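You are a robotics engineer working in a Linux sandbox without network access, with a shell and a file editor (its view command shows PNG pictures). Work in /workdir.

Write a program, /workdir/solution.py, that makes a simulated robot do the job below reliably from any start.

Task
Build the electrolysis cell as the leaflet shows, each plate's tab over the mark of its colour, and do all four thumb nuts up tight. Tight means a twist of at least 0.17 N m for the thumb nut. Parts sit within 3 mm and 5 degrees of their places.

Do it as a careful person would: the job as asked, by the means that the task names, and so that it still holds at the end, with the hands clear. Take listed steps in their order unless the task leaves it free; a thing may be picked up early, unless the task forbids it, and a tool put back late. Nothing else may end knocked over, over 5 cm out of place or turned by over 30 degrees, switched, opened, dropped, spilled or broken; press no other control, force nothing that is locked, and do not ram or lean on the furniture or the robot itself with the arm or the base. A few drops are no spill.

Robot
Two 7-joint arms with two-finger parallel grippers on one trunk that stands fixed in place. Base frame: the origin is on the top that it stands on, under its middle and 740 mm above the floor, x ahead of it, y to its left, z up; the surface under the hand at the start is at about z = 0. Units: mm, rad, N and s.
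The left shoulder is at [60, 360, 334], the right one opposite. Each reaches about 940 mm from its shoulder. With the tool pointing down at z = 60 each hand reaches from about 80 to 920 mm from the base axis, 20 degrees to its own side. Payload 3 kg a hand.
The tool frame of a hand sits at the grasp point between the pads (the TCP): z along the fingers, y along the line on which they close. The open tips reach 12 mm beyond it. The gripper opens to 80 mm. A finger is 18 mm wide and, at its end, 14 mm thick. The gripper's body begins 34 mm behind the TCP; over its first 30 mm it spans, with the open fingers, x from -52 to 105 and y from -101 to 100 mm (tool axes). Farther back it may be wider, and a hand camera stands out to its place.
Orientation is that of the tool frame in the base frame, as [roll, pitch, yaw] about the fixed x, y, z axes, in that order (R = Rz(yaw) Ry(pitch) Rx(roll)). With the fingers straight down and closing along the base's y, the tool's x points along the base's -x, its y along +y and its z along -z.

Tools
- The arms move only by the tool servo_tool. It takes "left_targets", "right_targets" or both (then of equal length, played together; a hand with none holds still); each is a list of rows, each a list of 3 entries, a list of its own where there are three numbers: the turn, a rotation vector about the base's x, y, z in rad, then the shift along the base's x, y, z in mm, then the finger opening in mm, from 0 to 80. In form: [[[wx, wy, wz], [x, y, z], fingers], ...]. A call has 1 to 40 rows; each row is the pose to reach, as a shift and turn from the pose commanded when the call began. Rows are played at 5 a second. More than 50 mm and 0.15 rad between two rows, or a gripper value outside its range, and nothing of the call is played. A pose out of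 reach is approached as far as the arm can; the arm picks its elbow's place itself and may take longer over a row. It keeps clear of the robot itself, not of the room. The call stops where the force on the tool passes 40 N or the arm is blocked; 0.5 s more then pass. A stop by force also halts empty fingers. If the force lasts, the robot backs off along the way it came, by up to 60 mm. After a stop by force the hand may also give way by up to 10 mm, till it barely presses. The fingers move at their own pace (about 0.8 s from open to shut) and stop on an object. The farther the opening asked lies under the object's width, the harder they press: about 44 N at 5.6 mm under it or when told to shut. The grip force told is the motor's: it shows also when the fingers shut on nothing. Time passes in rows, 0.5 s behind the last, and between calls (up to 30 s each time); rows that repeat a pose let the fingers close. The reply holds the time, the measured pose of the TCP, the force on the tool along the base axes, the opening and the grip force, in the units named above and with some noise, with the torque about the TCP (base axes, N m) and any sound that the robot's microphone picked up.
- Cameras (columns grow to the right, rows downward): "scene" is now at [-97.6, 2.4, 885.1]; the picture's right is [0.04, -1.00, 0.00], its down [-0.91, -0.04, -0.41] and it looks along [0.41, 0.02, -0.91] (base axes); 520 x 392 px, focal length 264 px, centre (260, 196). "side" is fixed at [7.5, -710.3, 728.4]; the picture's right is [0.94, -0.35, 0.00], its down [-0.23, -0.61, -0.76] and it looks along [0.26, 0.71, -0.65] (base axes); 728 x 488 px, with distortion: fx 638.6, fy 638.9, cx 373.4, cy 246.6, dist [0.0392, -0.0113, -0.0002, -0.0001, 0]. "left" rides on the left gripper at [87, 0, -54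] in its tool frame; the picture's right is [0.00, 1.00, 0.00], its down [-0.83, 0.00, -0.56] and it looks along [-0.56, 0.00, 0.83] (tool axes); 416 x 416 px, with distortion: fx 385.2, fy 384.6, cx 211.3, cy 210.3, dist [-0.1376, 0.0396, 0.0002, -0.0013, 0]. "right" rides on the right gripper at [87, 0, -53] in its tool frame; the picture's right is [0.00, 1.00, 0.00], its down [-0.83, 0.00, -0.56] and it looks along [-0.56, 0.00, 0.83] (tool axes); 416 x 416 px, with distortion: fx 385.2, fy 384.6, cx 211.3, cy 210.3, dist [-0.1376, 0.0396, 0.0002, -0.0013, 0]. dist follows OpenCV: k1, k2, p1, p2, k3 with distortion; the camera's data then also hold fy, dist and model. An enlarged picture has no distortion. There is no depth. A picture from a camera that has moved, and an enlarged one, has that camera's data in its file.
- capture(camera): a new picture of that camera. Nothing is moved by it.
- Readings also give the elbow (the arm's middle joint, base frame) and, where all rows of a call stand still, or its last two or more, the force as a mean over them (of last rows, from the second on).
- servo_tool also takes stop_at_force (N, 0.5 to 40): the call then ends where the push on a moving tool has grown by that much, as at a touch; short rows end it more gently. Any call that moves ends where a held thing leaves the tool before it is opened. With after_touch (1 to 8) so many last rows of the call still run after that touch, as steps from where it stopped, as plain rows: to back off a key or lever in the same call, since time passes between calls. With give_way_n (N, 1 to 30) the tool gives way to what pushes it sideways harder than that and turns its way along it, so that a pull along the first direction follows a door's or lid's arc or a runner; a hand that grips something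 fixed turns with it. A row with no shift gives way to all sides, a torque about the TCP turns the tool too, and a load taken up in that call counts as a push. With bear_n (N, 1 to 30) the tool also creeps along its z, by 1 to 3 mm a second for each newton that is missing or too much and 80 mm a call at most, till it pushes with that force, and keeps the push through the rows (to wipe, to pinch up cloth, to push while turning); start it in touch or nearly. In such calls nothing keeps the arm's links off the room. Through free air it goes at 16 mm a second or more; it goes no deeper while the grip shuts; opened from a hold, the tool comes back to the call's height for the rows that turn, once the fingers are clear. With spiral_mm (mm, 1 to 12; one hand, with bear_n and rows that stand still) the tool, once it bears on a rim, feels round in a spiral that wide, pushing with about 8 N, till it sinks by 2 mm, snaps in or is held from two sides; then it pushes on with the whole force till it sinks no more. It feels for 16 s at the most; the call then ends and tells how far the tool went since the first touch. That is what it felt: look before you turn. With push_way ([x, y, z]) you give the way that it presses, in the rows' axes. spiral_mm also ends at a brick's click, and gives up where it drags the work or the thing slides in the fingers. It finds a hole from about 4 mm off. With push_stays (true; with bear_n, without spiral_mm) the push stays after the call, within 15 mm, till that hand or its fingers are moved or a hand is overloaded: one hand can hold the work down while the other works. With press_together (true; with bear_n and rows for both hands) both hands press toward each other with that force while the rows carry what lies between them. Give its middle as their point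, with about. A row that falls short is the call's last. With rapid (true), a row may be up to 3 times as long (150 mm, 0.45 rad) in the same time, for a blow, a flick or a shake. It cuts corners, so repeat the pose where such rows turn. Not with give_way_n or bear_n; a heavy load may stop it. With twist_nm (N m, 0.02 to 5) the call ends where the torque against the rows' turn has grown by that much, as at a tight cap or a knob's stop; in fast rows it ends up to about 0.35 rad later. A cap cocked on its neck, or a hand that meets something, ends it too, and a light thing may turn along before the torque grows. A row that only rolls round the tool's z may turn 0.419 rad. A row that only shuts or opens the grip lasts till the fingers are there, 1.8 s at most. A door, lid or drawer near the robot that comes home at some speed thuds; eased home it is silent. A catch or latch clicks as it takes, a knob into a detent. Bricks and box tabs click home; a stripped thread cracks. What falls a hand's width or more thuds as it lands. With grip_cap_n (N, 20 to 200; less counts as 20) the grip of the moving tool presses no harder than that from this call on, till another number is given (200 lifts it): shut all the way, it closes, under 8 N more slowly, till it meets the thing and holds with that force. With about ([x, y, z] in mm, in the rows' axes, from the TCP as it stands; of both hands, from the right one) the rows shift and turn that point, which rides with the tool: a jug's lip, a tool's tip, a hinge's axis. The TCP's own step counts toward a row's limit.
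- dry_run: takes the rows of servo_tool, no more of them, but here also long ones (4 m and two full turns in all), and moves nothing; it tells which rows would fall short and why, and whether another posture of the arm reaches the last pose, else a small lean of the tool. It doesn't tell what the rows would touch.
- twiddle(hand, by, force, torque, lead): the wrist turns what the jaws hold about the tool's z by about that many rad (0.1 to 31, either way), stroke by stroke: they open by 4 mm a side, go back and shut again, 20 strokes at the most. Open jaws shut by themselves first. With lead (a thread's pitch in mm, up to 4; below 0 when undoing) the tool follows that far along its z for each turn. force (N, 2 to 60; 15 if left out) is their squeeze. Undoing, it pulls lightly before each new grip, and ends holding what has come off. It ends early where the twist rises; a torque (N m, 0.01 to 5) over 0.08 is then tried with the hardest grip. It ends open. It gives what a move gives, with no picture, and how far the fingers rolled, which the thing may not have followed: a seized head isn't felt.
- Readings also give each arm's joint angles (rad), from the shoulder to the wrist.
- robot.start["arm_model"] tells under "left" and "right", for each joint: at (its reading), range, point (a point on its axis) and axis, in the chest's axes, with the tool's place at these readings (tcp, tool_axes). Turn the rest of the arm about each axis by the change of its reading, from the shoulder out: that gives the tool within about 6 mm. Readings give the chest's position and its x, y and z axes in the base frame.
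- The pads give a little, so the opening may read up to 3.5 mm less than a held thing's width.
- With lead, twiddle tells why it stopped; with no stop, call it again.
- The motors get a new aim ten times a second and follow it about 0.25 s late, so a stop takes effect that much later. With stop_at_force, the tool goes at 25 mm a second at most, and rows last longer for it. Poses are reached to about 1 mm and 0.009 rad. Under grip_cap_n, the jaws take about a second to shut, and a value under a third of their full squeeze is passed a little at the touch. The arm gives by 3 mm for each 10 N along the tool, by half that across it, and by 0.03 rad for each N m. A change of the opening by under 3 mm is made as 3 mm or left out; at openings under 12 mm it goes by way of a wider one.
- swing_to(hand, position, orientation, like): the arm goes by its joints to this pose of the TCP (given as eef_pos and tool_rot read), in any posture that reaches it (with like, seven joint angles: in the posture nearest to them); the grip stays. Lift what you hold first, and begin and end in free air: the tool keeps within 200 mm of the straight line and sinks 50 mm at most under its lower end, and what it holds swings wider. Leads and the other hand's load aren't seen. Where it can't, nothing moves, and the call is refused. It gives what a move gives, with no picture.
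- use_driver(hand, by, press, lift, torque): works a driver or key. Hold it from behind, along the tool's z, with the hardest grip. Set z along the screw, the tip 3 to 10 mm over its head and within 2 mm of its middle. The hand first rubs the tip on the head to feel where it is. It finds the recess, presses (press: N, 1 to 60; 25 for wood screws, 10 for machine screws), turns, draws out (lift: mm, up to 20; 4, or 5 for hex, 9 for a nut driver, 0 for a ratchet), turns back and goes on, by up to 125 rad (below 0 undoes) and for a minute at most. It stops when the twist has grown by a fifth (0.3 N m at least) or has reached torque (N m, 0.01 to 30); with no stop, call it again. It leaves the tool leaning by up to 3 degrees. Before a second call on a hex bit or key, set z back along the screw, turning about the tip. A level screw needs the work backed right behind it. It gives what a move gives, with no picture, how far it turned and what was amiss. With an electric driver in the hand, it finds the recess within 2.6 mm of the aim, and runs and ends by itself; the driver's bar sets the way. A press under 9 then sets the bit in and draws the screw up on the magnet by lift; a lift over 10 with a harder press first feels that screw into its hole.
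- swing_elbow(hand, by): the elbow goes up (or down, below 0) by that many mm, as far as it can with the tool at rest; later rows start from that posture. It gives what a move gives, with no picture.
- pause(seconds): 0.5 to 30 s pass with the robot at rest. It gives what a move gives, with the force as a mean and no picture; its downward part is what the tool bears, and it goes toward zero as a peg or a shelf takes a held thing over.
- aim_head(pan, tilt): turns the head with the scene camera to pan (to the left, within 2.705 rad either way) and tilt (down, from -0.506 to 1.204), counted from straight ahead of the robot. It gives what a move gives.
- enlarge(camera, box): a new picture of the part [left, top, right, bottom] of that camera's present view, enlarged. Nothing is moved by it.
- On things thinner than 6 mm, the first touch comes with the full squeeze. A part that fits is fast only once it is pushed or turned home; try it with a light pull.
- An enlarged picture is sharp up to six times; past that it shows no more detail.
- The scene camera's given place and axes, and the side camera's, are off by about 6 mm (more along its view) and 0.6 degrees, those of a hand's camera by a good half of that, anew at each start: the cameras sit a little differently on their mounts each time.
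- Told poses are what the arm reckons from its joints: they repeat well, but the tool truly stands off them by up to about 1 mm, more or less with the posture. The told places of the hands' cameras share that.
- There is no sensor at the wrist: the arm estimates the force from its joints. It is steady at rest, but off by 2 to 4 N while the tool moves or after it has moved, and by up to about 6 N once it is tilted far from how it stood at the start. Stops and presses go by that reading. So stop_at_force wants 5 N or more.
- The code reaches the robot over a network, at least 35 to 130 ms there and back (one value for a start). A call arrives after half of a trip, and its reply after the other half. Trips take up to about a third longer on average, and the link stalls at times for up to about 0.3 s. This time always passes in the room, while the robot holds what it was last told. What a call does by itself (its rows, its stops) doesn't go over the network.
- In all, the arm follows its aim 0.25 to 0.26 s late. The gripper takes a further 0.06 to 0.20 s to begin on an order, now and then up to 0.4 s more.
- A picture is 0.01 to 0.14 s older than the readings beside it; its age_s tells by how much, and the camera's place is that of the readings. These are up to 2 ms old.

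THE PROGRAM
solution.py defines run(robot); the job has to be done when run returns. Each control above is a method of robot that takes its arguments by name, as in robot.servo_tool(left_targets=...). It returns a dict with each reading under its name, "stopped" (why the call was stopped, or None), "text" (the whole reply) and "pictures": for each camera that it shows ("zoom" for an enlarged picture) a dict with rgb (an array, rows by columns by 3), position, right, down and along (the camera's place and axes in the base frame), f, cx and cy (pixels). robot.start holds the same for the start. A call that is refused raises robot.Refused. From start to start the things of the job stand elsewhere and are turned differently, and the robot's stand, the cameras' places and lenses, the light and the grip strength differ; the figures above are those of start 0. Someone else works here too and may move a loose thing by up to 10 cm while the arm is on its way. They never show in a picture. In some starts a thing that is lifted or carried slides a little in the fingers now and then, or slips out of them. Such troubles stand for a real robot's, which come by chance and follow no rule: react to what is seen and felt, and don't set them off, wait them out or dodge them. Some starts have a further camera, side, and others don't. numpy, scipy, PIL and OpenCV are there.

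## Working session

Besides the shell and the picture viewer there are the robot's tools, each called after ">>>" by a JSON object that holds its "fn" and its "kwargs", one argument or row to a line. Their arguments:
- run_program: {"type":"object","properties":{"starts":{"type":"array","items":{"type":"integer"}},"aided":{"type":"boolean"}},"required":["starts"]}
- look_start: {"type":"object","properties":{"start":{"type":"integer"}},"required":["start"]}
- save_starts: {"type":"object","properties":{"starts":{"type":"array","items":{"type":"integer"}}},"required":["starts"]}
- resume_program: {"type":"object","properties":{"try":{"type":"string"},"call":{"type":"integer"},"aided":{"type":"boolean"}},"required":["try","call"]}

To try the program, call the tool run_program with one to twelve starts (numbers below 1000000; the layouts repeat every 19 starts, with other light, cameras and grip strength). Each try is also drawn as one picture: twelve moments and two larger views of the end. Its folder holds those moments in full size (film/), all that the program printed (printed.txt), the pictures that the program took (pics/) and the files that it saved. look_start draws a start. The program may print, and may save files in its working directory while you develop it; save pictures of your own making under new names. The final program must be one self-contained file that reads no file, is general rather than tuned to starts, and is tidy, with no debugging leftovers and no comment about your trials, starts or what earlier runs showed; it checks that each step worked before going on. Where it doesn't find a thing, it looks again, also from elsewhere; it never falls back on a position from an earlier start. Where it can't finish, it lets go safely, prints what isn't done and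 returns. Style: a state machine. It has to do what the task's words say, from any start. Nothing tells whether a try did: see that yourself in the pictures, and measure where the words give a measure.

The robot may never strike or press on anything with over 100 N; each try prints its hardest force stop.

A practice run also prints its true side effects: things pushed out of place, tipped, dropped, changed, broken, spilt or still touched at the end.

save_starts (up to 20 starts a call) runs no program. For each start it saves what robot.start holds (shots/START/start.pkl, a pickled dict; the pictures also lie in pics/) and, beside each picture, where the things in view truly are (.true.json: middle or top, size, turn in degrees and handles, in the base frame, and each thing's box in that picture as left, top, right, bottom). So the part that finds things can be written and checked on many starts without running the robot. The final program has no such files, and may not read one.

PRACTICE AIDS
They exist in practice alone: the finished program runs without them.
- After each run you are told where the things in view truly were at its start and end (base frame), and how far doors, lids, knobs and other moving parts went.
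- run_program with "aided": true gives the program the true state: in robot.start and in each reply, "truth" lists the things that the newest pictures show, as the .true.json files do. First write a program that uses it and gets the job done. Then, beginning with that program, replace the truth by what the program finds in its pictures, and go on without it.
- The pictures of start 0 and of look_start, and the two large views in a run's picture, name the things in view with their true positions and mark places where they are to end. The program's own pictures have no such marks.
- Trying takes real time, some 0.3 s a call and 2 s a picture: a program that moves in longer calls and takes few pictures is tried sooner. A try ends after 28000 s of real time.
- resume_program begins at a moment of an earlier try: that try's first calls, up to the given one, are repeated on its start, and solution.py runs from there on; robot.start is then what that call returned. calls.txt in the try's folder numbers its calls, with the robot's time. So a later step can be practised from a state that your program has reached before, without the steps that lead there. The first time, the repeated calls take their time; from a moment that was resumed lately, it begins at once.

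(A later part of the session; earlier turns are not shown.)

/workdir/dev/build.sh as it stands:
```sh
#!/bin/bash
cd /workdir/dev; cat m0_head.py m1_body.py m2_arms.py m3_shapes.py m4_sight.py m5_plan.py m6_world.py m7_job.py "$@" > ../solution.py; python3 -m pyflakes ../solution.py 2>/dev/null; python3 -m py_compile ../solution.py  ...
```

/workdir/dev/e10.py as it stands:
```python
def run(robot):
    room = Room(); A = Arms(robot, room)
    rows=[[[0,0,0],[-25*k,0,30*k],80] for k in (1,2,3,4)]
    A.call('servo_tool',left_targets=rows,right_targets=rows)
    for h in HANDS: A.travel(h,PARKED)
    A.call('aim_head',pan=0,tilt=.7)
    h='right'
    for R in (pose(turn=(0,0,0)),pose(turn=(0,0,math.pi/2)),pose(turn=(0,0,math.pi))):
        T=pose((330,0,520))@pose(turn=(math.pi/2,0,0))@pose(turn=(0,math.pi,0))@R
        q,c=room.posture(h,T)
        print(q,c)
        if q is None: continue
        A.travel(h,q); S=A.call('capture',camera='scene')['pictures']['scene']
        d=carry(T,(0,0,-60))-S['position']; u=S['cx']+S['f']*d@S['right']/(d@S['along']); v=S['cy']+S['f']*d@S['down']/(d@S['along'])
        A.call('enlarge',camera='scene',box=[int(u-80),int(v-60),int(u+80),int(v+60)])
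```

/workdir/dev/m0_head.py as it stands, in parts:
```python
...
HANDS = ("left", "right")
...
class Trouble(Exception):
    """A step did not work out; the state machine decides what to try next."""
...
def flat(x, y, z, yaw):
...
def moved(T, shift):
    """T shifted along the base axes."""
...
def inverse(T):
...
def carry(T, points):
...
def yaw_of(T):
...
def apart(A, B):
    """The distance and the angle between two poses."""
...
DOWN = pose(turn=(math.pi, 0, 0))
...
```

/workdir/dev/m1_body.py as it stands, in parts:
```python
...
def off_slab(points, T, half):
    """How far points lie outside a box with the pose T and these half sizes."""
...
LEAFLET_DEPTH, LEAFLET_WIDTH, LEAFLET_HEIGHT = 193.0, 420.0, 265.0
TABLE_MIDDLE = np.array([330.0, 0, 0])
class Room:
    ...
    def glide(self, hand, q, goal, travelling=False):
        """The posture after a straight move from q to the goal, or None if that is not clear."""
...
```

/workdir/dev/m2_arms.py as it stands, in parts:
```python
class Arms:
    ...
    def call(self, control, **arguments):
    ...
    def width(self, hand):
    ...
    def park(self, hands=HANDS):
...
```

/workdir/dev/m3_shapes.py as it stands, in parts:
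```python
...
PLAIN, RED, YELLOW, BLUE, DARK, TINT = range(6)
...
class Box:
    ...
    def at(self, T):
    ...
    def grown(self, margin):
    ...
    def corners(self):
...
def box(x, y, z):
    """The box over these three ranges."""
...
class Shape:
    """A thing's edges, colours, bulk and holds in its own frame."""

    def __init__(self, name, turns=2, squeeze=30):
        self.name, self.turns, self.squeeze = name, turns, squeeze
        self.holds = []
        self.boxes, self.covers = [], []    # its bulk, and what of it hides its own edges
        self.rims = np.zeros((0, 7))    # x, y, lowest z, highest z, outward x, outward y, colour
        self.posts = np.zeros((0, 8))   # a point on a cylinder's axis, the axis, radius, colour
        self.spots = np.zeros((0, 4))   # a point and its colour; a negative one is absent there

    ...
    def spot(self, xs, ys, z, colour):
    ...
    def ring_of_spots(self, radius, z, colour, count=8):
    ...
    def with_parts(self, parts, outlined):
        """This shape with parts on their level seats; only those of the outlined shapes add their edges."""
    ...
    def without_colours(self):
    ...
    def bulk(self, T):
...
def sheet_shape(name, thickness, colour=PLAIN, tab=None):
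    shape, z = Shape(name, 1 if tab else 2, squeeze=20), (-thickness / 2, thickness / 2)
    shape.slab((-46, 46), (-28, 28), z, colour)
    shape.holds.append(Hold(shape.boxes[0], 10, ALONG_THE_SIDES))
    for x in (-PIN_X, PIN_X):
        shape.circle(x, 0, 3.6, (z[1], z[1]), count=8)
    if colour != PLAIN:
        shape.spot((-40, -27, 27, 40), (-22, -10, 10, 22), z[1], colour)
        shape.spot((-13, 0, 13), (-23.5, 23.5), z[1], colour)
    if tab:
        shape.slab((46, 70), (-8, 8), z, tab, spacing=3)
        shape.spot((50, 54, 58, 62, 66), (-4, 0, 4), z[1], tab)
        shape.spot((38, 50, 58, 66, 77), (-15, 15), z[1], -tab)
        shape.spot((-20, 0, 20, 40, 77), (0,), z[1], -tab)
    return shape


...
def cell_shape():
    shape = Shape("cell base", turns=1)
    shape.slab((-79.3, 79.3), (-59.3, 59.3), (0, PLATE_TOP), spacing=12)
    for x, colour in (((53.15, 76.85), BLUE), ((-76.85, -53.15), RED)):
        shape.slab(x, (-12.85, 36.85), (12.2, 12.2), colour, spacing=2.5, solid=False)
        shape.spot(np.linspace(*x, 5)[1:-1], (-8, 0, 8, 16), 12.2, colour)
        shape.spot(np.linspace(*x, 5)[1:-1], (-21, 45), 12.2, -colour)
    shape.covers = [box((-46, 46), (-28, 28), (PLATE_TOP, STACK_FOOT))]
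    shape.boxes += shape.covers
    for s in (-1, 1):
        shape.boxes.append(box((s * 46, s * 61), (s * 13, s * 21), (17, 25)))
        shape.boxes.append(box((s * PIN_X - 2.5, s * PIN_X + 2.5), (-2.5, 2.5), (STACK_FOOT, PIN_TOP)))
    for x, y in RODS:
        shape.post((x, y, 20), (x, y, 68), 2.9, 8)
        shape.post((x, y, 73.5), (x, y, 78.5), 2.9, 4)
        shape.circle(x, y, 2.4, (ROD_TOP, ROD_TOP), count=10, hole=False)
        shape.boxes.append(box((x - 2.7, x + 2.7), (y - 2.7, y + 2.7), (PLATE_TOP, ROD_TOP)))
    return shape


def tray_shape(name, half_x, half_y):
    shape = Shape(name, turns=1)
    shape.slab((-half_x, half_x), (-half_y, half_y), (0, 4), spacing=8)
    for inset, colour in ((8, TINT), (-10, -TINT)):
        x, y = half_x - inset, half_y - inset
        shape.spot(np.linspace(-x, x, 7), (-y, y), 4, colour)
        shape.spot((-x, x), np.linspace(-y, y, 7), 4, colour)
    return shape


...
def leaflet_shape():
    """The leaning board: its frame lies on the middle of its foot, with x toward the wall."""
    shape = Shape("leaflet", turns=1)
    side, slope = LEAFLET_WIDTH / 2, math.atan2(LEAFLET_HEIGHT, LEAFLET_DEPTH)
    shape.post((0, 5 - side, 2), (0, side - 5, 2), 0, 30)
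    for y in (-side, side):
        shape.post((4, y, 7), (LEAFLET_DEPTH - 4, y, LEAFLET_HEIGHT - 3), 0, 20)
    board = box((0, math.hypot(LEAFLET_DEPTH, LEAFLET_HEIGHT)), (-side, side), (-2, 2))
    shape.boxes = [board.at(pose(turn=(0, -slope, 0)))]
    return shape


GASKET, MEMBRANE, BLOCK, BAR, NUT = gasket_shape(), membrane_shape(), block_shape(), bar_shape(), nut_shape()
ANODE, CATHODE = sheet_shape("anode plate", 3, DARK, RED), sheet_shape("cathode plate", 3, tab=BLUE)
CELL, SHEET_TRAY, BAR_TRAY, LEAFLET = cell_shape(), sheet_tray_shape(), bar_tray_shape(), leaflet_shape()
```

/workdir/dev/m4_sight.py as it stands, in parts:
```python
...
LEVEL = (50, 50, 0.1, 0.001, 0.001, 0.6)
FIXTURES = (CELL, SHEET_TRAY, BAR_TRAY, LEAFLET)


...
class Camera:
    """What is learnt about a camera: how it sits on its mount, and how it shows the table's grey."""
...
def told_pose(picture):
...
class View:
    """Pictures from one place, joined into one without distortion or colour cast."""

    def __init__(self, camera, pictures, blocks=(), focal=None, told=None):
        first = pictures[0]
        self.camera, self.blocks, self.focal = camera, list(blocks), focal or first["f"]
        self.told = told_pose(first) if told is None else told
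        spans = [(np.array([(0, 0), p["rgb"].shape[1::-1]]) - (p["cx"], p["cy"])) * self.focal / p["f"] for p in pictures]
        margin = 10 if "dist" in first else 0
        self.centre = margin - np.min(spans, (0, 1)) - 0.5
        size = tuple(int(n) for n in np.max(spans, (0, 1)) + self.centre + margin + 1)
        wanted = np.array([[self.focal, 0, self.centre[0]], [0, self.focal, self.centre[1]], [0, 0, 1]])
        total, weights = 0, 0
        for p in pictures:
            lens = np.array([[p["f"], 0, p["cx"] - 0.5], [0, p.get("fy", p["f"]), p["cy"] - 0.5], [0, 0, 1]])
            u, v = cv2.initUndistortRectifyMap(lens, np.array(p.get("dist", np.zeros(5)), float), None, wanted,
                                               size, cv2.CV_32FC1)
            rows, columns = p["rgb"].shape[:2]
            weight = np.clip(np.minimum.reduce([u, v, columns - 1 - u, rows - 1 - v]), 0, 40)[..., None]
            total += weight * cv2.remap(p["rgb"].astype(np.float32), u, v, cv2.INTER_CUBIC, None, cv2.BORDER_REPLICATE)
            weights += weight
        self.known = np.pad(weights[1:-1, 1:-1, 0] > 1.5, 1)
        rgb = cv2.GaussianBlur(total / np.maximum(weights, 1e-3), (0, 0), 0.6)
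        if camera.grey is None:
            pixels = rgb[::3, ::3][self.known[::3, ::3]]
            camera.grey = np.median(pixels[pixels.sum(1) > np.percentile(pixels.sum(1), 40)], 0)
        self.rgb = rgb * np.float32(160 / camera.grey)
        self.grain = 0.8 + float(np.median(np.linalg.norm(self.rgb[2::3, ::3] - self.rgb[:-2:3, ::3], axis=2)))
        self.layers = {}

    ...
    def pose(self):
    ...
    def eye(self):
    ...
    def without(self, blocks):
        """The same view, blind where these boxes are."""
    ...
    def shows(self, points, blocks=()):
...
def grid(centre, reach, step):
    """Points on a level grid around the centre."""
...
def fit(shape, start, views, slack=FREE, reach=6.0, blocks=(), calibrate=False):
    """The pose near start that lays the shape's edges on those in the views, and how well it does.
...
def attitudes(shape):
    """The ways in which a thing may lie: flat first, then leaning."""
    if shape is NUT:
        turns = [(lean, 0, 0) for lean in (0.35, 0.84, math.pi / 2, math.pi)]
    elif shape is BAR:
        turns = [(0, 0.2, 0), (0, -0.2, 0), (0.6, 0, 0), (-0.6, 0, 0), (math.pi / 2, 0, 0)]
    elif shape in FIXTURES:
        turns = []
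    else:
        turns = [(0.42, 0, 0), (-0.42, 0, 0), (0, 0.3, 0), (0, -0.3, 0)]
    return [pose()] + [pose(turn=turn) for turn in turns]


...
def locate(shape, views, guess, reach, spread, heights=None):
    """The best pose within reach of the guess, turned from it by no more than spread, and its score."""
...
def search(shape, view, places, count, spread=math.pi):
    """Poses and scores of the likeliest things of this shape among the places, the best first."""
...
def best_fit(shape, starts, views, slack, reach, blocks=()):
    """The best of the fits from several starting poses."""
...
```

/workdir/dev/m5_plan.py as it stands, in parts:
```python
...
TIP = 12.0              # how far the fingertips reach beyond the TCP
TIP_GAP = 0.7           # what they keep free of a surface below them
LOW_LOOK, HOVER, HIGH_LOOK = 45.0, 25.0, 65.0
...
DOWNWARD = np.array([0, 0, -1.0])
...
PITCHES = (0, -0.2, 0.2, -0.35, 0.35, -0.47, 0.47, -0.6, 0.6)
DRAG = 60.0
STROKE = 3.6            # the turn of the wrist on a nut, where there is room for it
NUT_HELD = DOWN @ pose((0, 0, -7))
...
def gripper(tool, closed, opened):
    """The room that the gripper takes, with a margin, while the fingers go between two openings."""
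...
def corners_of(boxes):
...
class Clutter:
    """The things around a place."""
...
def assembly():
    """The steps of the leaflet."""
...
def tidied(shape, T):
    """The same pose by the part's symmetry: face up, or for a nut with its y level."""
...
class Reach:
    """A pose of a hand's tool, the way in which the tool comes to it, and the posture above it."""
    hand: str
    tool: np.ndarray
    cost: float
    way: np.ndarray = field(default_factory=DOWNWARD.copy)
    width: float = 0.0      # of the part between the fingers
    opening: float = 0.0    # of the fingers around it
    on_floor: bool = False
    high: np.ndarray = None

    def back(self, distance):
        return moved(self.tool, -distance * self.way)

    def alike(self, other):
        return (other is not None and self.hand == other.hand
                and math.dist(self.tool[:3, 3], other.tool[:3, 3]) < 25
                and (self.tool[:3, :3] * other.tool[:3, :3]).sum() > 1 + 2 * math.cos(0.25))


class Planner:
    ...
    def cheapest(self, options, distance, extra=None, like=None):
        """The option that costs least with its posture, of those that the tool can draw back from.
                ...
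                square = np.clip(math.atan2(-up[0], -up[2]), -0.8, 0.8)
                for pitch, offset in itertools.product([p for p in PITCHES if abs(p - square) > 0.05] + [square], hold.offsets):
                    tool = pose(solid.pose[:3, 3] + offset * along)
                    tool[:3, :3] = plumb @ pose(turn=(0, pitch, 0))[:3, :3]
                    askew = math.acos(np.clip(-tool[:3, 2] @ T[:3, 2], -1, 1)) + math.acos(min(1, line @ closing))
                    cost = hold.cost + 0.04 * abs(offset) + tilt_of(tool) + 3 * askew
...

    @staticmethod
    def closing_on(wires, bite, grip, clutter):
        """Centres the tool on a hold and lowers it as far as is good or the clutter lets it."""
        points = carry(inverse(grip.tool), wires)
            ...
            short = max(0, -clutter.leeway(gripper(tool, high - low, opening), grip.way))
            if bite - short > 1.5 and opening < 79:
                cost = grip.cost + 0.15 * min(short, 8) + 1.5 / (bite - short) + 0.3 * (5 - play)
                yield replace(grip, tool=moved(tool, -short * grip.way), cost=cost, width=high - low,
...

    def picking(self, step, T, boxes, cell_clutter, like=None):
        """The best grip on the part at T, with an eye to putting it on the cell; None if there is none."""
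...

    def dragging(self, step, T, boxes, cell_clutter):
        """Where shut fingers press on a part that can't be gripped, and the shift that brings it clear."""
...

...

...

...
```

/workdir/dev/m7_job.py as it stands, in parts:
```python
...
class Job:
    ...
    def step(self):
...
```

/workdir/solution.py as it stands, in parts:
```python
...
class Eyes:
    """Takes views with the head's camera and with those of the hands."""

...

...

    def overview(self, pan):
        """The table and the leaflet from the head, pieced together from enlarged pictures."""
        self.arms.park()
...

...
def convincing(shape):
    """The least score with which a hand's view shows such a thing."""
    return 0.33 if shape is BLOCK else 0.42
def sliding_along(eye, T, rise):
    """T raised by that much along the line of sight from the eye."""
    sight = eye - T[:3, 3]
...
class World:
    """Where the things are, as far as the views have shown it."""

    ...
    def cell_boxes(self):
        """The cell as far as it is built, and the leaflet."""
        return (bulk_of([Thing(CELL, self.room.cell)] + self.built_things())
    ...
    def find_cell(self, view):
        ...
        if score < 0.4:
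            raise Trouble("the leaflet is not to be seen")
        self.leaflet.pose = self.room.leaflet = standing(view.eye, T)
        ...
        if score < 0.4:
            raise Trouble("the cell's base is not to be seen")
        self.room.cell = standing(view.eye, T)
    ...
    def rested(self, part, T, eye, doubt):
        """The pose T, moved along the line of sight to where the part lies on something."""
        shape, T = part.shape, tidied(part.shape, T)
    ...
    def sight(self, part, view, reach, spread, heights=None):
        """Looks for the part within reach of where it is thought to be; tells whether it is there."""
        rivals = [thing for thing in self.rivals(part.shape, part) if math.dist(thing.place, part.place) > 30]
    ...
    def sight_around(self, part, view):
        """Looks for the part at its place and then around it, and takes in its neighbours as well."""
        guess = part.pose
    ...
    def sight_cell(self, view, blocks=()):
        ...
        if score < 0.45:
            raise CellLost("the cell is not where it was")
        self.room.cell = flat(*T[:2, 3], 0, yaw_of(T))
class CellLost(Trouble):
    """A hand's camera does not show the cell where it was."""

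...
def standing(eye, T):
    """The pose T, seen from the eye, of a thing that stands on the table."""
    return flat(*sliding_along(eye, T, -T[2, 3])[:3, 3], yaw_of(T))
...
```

```bash
cd /workdir/dev; python3 - <<'E'
def sub(f,a,b,n=1):
    s=open(f).read(); assert s.count(a)>=1,(f,a); open(f,'w').write(s.replace(a,b,n))
# shapes
sub('m3_shapes.py','''    def __init__(self, name, turns=2, squeeze=30):
        self.name, self.turns, self.squeeze = name, turns, squeeze
''','''    def __init__(self, name, turns=2, squeeze=30, fixture=False):
        self.name, self.turns, self.squeeze, self.fixture = name, turns, squeeze, fixture
''')
sub('m3_shapes.py','Shape("cell base", turns=1)','Shape("cell base", turns=1, fixture=True)')
sub('m3_shapes.py','Shape(name, turns=1)','Shape(name, turns=1, fixture=True)')
sub('m3_shapes.py','Shape("leaflet", turns=1)','Shape("leaflet", turns=1, fixture=True)')
sub('m3_shapes.py','''        shape.spot((-20, 0, 20, 40, 77), (0,), z[1], -tab)
''','''        shape.spot((-20, 0, 20, 40, 77), (0,), z[1], -tab)
        shape.ring_of_spots(12, z[1], -YELLOW)
''')
sub('m4_sight.py','FIXTURES = (CELL, SHEET_TRAY, BAR_TRAY, LEAFLET)\n','')
sub('m4_sight.py','shape in FIXTURES','shape.fixture',9)
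# plan
sub('m5_plan.py','''DRAG = 60.0
''','''PAD_HEIGHT = 19.0       # how far above the fingertips the pads still hold
DRAG, NUDGE = 60.0, 22.0
''')
sub('m5_plan.py','''    on_floor: bool = False
    high: np.ndarray = None
''','''    on_floor: bool = False
    shift: np.ndarray = None    # the way along which shut fingers then move the part
    high: np.ndarray = None
''')
sub('m5_plan.py','''        return (other is not None and self.hand == other.hand
''','''        return (other is not None and self.hand == other.hand and (self.shift is None) == (other.shift is None)
''')
sub('m5_plan.py','''            if bite - short > 1.5 and opening < 79:
''','''            if 1.5 < bite - short < PAD_HEIGHT - abs(tops[0] - tops[1]) and opening < 79:
''')
s=open('m5_plan.py').read()
i=s.index('    def dragging('); j=s.index('    @staticmethod\n    def release_pose')
s=s[:i]+'''    def sliding(self, options, clutter, like):
        """The best of the options for moving a part with shut fingers, of those that have a clear way."""
        def blocked(option, q):
            end = moved(option.tool, option.shift)
            leeway = min(clutter.leeway(gripper(tool, 2, 2)) for tool in (option.tool, end))
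            return 0 if leeway > -2 and self.room.glide(option.hand, q, end) is not None else math.inf

        return self.cheapest([replace(option, hand=hand) for option in options for hand in HANDS], LOW_LOOK, blocked, like)

    def righting(self, shape, T, boxes, like=None):
        """How to push a leaning sheet by its low side until it tips level on what it leans on, or None."""
        half, clutter = shape.boxes[0].half, Clutter(boxes, T[:3, 3])
        if half[1] < 20 or abs(T[2, 1]) < 0.2:
            return None
        uphill = np.sign(T[2, 1])
        yaw = math.atan2(uphill * T[1, 1], uphill * T[0, 1])
        way, options = flat(0, 0, 0, yaw)[:3, 0], []
        for push, offset, turn in itertools.product((NUDGE, 0.6 * NUDGE), (0, -12, 12), (0, math.pi)):
            if clutter.leeway(shape.bulk(flat(*(T[:3, 3] + push * way + (0, 0, 14)), yaw_of(T)))) > 0:
                side = carry(T, (offset, -uphill * half[1], -half[2]))
                tool = flat(*(side - 17 * way + (0, 0, TIP + TIP_GAP)), yaw + turn) @ DOWN
                options.append(Reach("", tool, 0.05 * abs(offset) + 0.2 * (NUDGE - push), on_floor=True,
                                     shift=(push + 7) * way))
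        return self.sliding(options, clutter, like)

    def dragging(self, step, T, boxes, cell_clutter, like=None):
        """How to press on a part and drag it to where it can be gripped, or None."""
        shape, clutter = step.shape, Clutter(boxes, T[:3, 3], 220)
        half = abs(corners_of(shape.boxes[:1])).max(0)
        shifts = [flat(0, 0, 0, n * math.tau / 12)[:3, 0] * DRAG for n in range(12)]
        shifts.sort(key=lambda shift: np.linalg.norm(T[:3, 3] + shift - TABLE_MIDDLE))
        points = carry(T, [(x * half[0], y * half[1], half[2]) for x in (0, -0.7, 0.7) for y in (0, -0.6, 0.6)])
        for shift in shifts:
            if min(clutter.leeway(shape.bulk(moved(T, share * shift))) for share in (0.3, 0.6, 1)) < -2.5:
                continue
            lying = flat(*(T[:3, 3] + shift), yaw_of(T))
            lying = moved(lying, clutter.leeway(shape.bulk(lying)) * DOWNWARD)
            options = [Reach("", flat(*point, n * math.tau / 12) @ DOWN @ pose((0, 0, -TIP)),
                             0.03 * np.linalg.norm(point - T[:3, 3]), shift=shift) for point in points for n in range(12)]
            option = self.picking(step, lying, boxes, cell_clutter) and self.sliding(options, clutter, like)
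            if option:
                return option
        return None

'''+s[j:]
open('m5_plan.py','w').write(s)
E
cat > m6_world.py <<'E'


# ---------------------------------------------------------------- what is where

HEAD_TILT = 1.13
TABLE_AREA = ((370, 0), (350, 600))     # middle and reach
ROBOT_FEET = (((0, 0), 75), ((60, 360), 100), ((60, -360), 100))    # middles and radii
CALIBRATION_VIEWS = [flat(25, 0, 185, -1.2), flat(25, 0, 185, 1.2), flat(85, 15, 185, 0), flat(15, -15, 125, 0)]


class Eyes:
    """Takes views with the head's camera and with those of the hands."""

    def __init__(self, arms):
        self.arms = arms
        self.cameras = {name: Camera() for name in ("scene", *HANDS)}
        self.seats = {hand: inverse(arms.tool(hand)) @ told_pose(arms.reading["pictures"][hand]) for hand in HANDS}

    def look(self, hand):
        self.arms.call("pause", seconds=0.5)
        picture = self.arms.call("capture", camera=hand)["pictures"][hand]
        tool, gap = self.arms.tool(hand), self.arms.width(hand) / 2
        fingers = [box((-12, 12), (side * (gap - 2), side * (gap + 32)), (-34, 14)).at(tool) for side in (-1, 1)]
        return View(self.cameras[hand], [picture], fingers, told=tool @ self.seats[hand])

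    def overview(self, pan):
        """The table and the leaflet from the head, pieced together from enlarged pictures."""
        self.arms.park()
        self.arms.call("aim_head", pan=pan, tilt=HEAD_TILT)
        whole = self.arms.call("capture", camera="scene")["pictures"]["scene"]
        tiles = []
        for xs, ys in itertools.product(((-20, 330), (330, 760)), ((-600, -200), (-200, 200), (200, 600))):
            top = LEAFLET_HEIGHT if xs[0] > 0 and sum(ys) == 0 else 0
            seen = carry(inverse(told_pose(whole)), box(xs, ys, (0, top)).corners())
            pixels = seen[:, :2] / seen[:, 2:] * whole["f"] + (whole["cx"], whole["cy"])
            frame = np.r_[np.maximum(pixels.min(0) - 2, 0), np.minimum(pixels.max(0) + 2, whole["rgb"].shape[1::-1])]
            tiles.append(self.arms.call("enlarge", camera="scene", box=[int(n) for n in frame])["pictures"]["zoom"])
        return View(self.cameras["scene"], tiles, focal=950)


@dataclass(eq=False)
class Thing:
    shape: Shape
    pose: np.ndarray = None     # None while it is not known
    seen_close: bool = False
    missed_grips: int = 0

    @property
    def place(self):
        return self.pose[:3, 3]


class CellLost(Trouble):
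    """A hand's camera does not show the cell where it was."""


def convincing(shape):
    """The least score with which a hand's view shows such a thing."""
    return 0.33 if shape is BLOCK else 0.42


def sliding_along(eye, T, rise):
    """T raised by that much along the line of sight from the eye."""
    sight = eye - T[:3, 3]
    return moved(T, sight * rise / sight[2])


def standing(eye, T):
    """The pose T, seen from the eye, of a thing that stands on the table."""
    return flat(*sliding_along(eye, T, -T[2, 3])[:3, 3], yaw_of(T))


def bulk_of(things):
    return [solid for thing in things if thing.pose is not None for solid in thing.shape.bulk(thing.pose)]


def outside(points, circles):
    """Which points lie, seen from above, in none of the circles."""
    free = np.ones(np.shape(points)[:-1], bool)
    for middle, radius in circles:
        free &= np.linalg.norm(points[..., :2] - middle[:2], axis=-1) > radius
    return free


def table_places(height, step):
    places = grid((*TABLE_AREA[0], height), TABLE_AREA[1], step)
    return places[outside(places, ROBOT_FEET)]


class World:
    """Where the things are, as far as the views have shown it."""

    def __init__(self, room):
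        self.room = room
        self.leaflet, self.trays = Thing(LEAFLET), [Thing(SHEET_TRAY), Thing(BAR_TRAY)]
        self.loose = [Thing(step.shape) for step in assembly()]
        self.built = []     # shapes and their seats
        self.mirages = []   # things from the head's views that a closer look did not bear out

    def known(self, without=None):
        return [thing for thing in self.loose if thing.pose is not None and thing is not without]

    def unknown(self, shape):
        return [thing for thing in self.loose if thing.pose is None and thing.shape is shape]

    def forget(self, part):
        if part.pose is not None and not part.seen_close:
            self.mirages.append(replace(part))
        part.pose, part.seen_close = None, False

    def built_things(self):
        return [Thing(shape, self.room.cell @ seat) for shape, seat in self.built]

    def cell_boxes(self):
        """The cell as far as it is built, and the leaflet."""
        return (bulk_of([Thing(CELL, self.room.cell)] + self.built_things())
                + [solid.grown(3) for solid in bulk_of([self.leaflet])])

    def boxes(self, without=None):
        return self.cell_boxes() + bulk_of(self.trays + self.known(without))

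    def cell_clutter(self):
        return Clutter(self.cell_boxes(), self.room.cell[:3, 3])

    # -- from the head

    def find_cell(self, view):
        """Finds the leaflet and the cell's base."""
        if self.leaflet.pose is None:
            T, score = search(LEAFLET, view, grid((520, 0, 0), (130, 250), 6), 2, 0.2)[0]
            if score < 0.4:
                raise Trouble("the leaflet is not to be seen")
            self.leaflet.pose = self.room.leaflet = standing(view.eye, T)
        shape = CELL.with_parts(self.built, (BAR, NUT))
        T, score = search(shape, view.without(bulk_of([self.leaflet])), table_places(0, 7), 3)[0]
        if score < 0.3:
            raise Trouble("the cell's base is not to be seen")
        self.room.cell = standing(view.eye, T)

    def survey(self, view):
        """Finds the trays and parts whose places are not known."""
        view = view.without(bulk_of([self.leaflet]))
        for tray in self.trays:
            if tray.pose is None:
                T, score = search(tray.shape, view, table_places(0, 7), 2, 0.2)[0]
                tray.pose = standing(view.eye, T) if score > 0.3 else None
        for shape in (GASKET, ANODE, MEMBRANE, CATHODE, BAR, NUT, BLOCK):
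            missing = self.unknown(shape)
            if missing:
                taken = self.rivals(shape) + [thing for thing in self.mirages if thing.shape is shape]
                if shape is BLOCK:
                    taken += [Thing(CELL, self.room.cell)] + [t for t in self.known() if t.shape not in (BAR, NUT)]
                found = self.candidates(shape, view, table_places(12, 5 if shape in (BAR, NUT) else 7), len(missing), taken)
                for part, (T, score) in zip(missing, found):
                    if score > 0.3:
                        part.pose = self.rested(part, T, view.eye, 25)

    def rivals(self, shape, without=None):
        """The other things of this shape that lie in plain sight."""
        built = self.built_things() if shape in (BAR, NUT) else []
        return [thing for thing in self.known(without) + built if thing.shape is shape]

    @staticmethod
    def candidates(shape, view, places, count, taken):
        """The likeliest poses among the places for things of this shape, apart from the taken ones."""
        circles = [(thing.place, 18 if shape is NUT else 25) for thing in taken] + list(ROBOT_FEET)
        places = places[outside(places, circles) & view.shows(places)]
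        found = search(shape, view, places, count + 2) if len(places) else []
        return [(T, score) for T, score in found if outside(T[:3, 3], circles)]

    def rested(self, part, T, eye, doubt):
        """The pose T, moved along the line of sight to where the part lies on something."""
        shape, T = part.shape, tidied(part.shape, T)
        if T[2, 2] > 0.9985:
            T = flat(*T[:3, 3], yaw_of(T))
        floors = [thing.shape.boxes[0].at(thing.pose) for thing in self.trays if thing.pose is not None]
        gaps = [Clutter(boxes, T[:3, 3]).leeway(shape.bulk(T)) for boxes in (floors, self.boxes(part))]
        gap = gaps[0] if gaps[0] < 0 else min(gaps, key=abs)
        return sliding_along(eye, T, -gap) if gap < doubt and (abs(gap) < doubt or gaps[0] < 0) else T

    # -- from a hand

    def hunt(self, shape, view, point):
        """Looks around the point, also on the cell, for a part of this shape whose place is not known."""
        part, rivals = self.unknown(shape)[0], self.rivals(shape)
        levels = [grid((*point[:2], 10), 150, 5)]
        if math.dist(point[:2], self.room.cell[:2, 3]) < 150:
            levels += [grid(self.room.cell[:3, 3] + (0, 0, height), 70, 4) for height in (35, 55, 75)]
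        masked = view.without([solid.grown(1) for solid in bulk_of(rivals)])
        found = [entry for places in levels for entry in self.candidates(shape, masked, places, 1, rivals)]
        T, score = max(found, key=lambda entry: entry[1], default=(None, 0))
        if score >= convincing(shape):
            part.pose, part.seen_close = self.rested(part, T, view.eye, 6), True

    def sight(self, part, view, reach, spread, heights=None):
        """Looks for the part within reach of where it is thought to be; tells whether it is there."""
        rivals = [thing for thing in self.rivals(part.shape, part) if math.dist(thing.place, part.place) > 20]
        masked = view.without([solid.grown(1) for solid in bulk_of(rivals)]) if reach > 30 else view
        T, score = locate(part.shape, [masked], part.pose, reach, spread, heights)
        if score < convincing(part.shape) or any(math.dist(thing.place, T[:3, 3]) < 10 for thing in rivals):
            return False
        part.pose, part.seen_close = self.rested(part, T, view.eye, 3.5), True
        return True

    def sight_around(self, part, view):
        """Looks for the part at its place and then around it, and takes in its neighbours as well."""
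        if not (self.sight(part, view, 24, 0.35) or self.sight(part, view, 120, math.pi, (5, 20))):
            return False
        for thing in self.known(part):
            if math.dist(thing.place, part.place) < 130 and view.shows(thing.place[None])[0] and not thing.seen_close:
                self.sight(thing, view, 15, 0.2)
        for fixture in self.trays + [self.leaflet]:
            if fixture.pose is not None and min(off_slab(part.place, b.pose, b.half) for b in bulk_of([fixture])) < 70:
                self.refit_fixture(fixture, view)
        part.pose = self.rested(part, part.pose, view.eye, 3.5)
        return True

    def refit_fixture(self, fixture, view):
        steps = (0,) if fixture.seen_close else (-6, -3, 0, 3, 6)
        starts = [fixture.pose @ pose((x, y, 0)) for x in steps for y in steps]
        T, score = best_fit(fixture.shape, starts, [view], (4, 4, 0.1, 0.001, 0.001, 0.01), 3, bulk_of(self.known()))
        if score > 0.4:
            fixture.pose, fixture.seen_close = T, True
            self.room.leaflet = self.leaflet.pose

    def sight_cell(self, view, blocks=()):
        """Measures the cell's pose; blocks hide parts of it. The bars have play, so they only guide the fit."""
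        whole = CELL.with_parts(self.built, (BAR, NUT))
        outline, before = whole.without_colours(), self.room.cell
        starts = [before @ pose((x, y, 0)) for x in (-4, 0, 4) for y in (-4, 0, 4)]
        T, score = best_fit(outline, starts, [view], LEVEL, 3, blocks)
        if score < (0.33 if apart(T, before)[0] < 1.5 else 0.45):
            rough, _ = locate(whole, [view.without(blocks[:1])], before, 110, 0.8)
            T, score = fit(outline, standing(view.eye, rough), [view], LEVEL, 3, blocks)
            if score < 0.5:
                raise CellLost("the cell is not where it was")
        exact = CELL.with_parts(self.built, (NUT,)).without_colours()
        T, _ = fit(exact, T, [view], (0.7, 0.7, 0.1, 0.001, 0.001, 0.015), 1.0, blocks)
        self.room.cell = flat(*T[:2, 3], 0, yaw_of(T))

    def sight_on_guides(self, shape, seat, view):
        """The pose of a part that is on the pins or rods over this seat, or None if none shows there."""
        starts = [self.room.cell @ seat @ pose((0, 0, z)) for z in (0, 3, 6, 10, 15, 22)]
        slack = (0.3, 0.3, 5, 0.02, 0.02, 0.02) if shape is NUT else (0.7, 0.7, 5, 0.1, 0.1, 0.02)
        T, score = best_fit(shape.without_colours() if shape is BLOCK else shape, starts, [view], slack, 2.5)
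        return T if score > 0.48 else None
E
```

```text
(no output)
```

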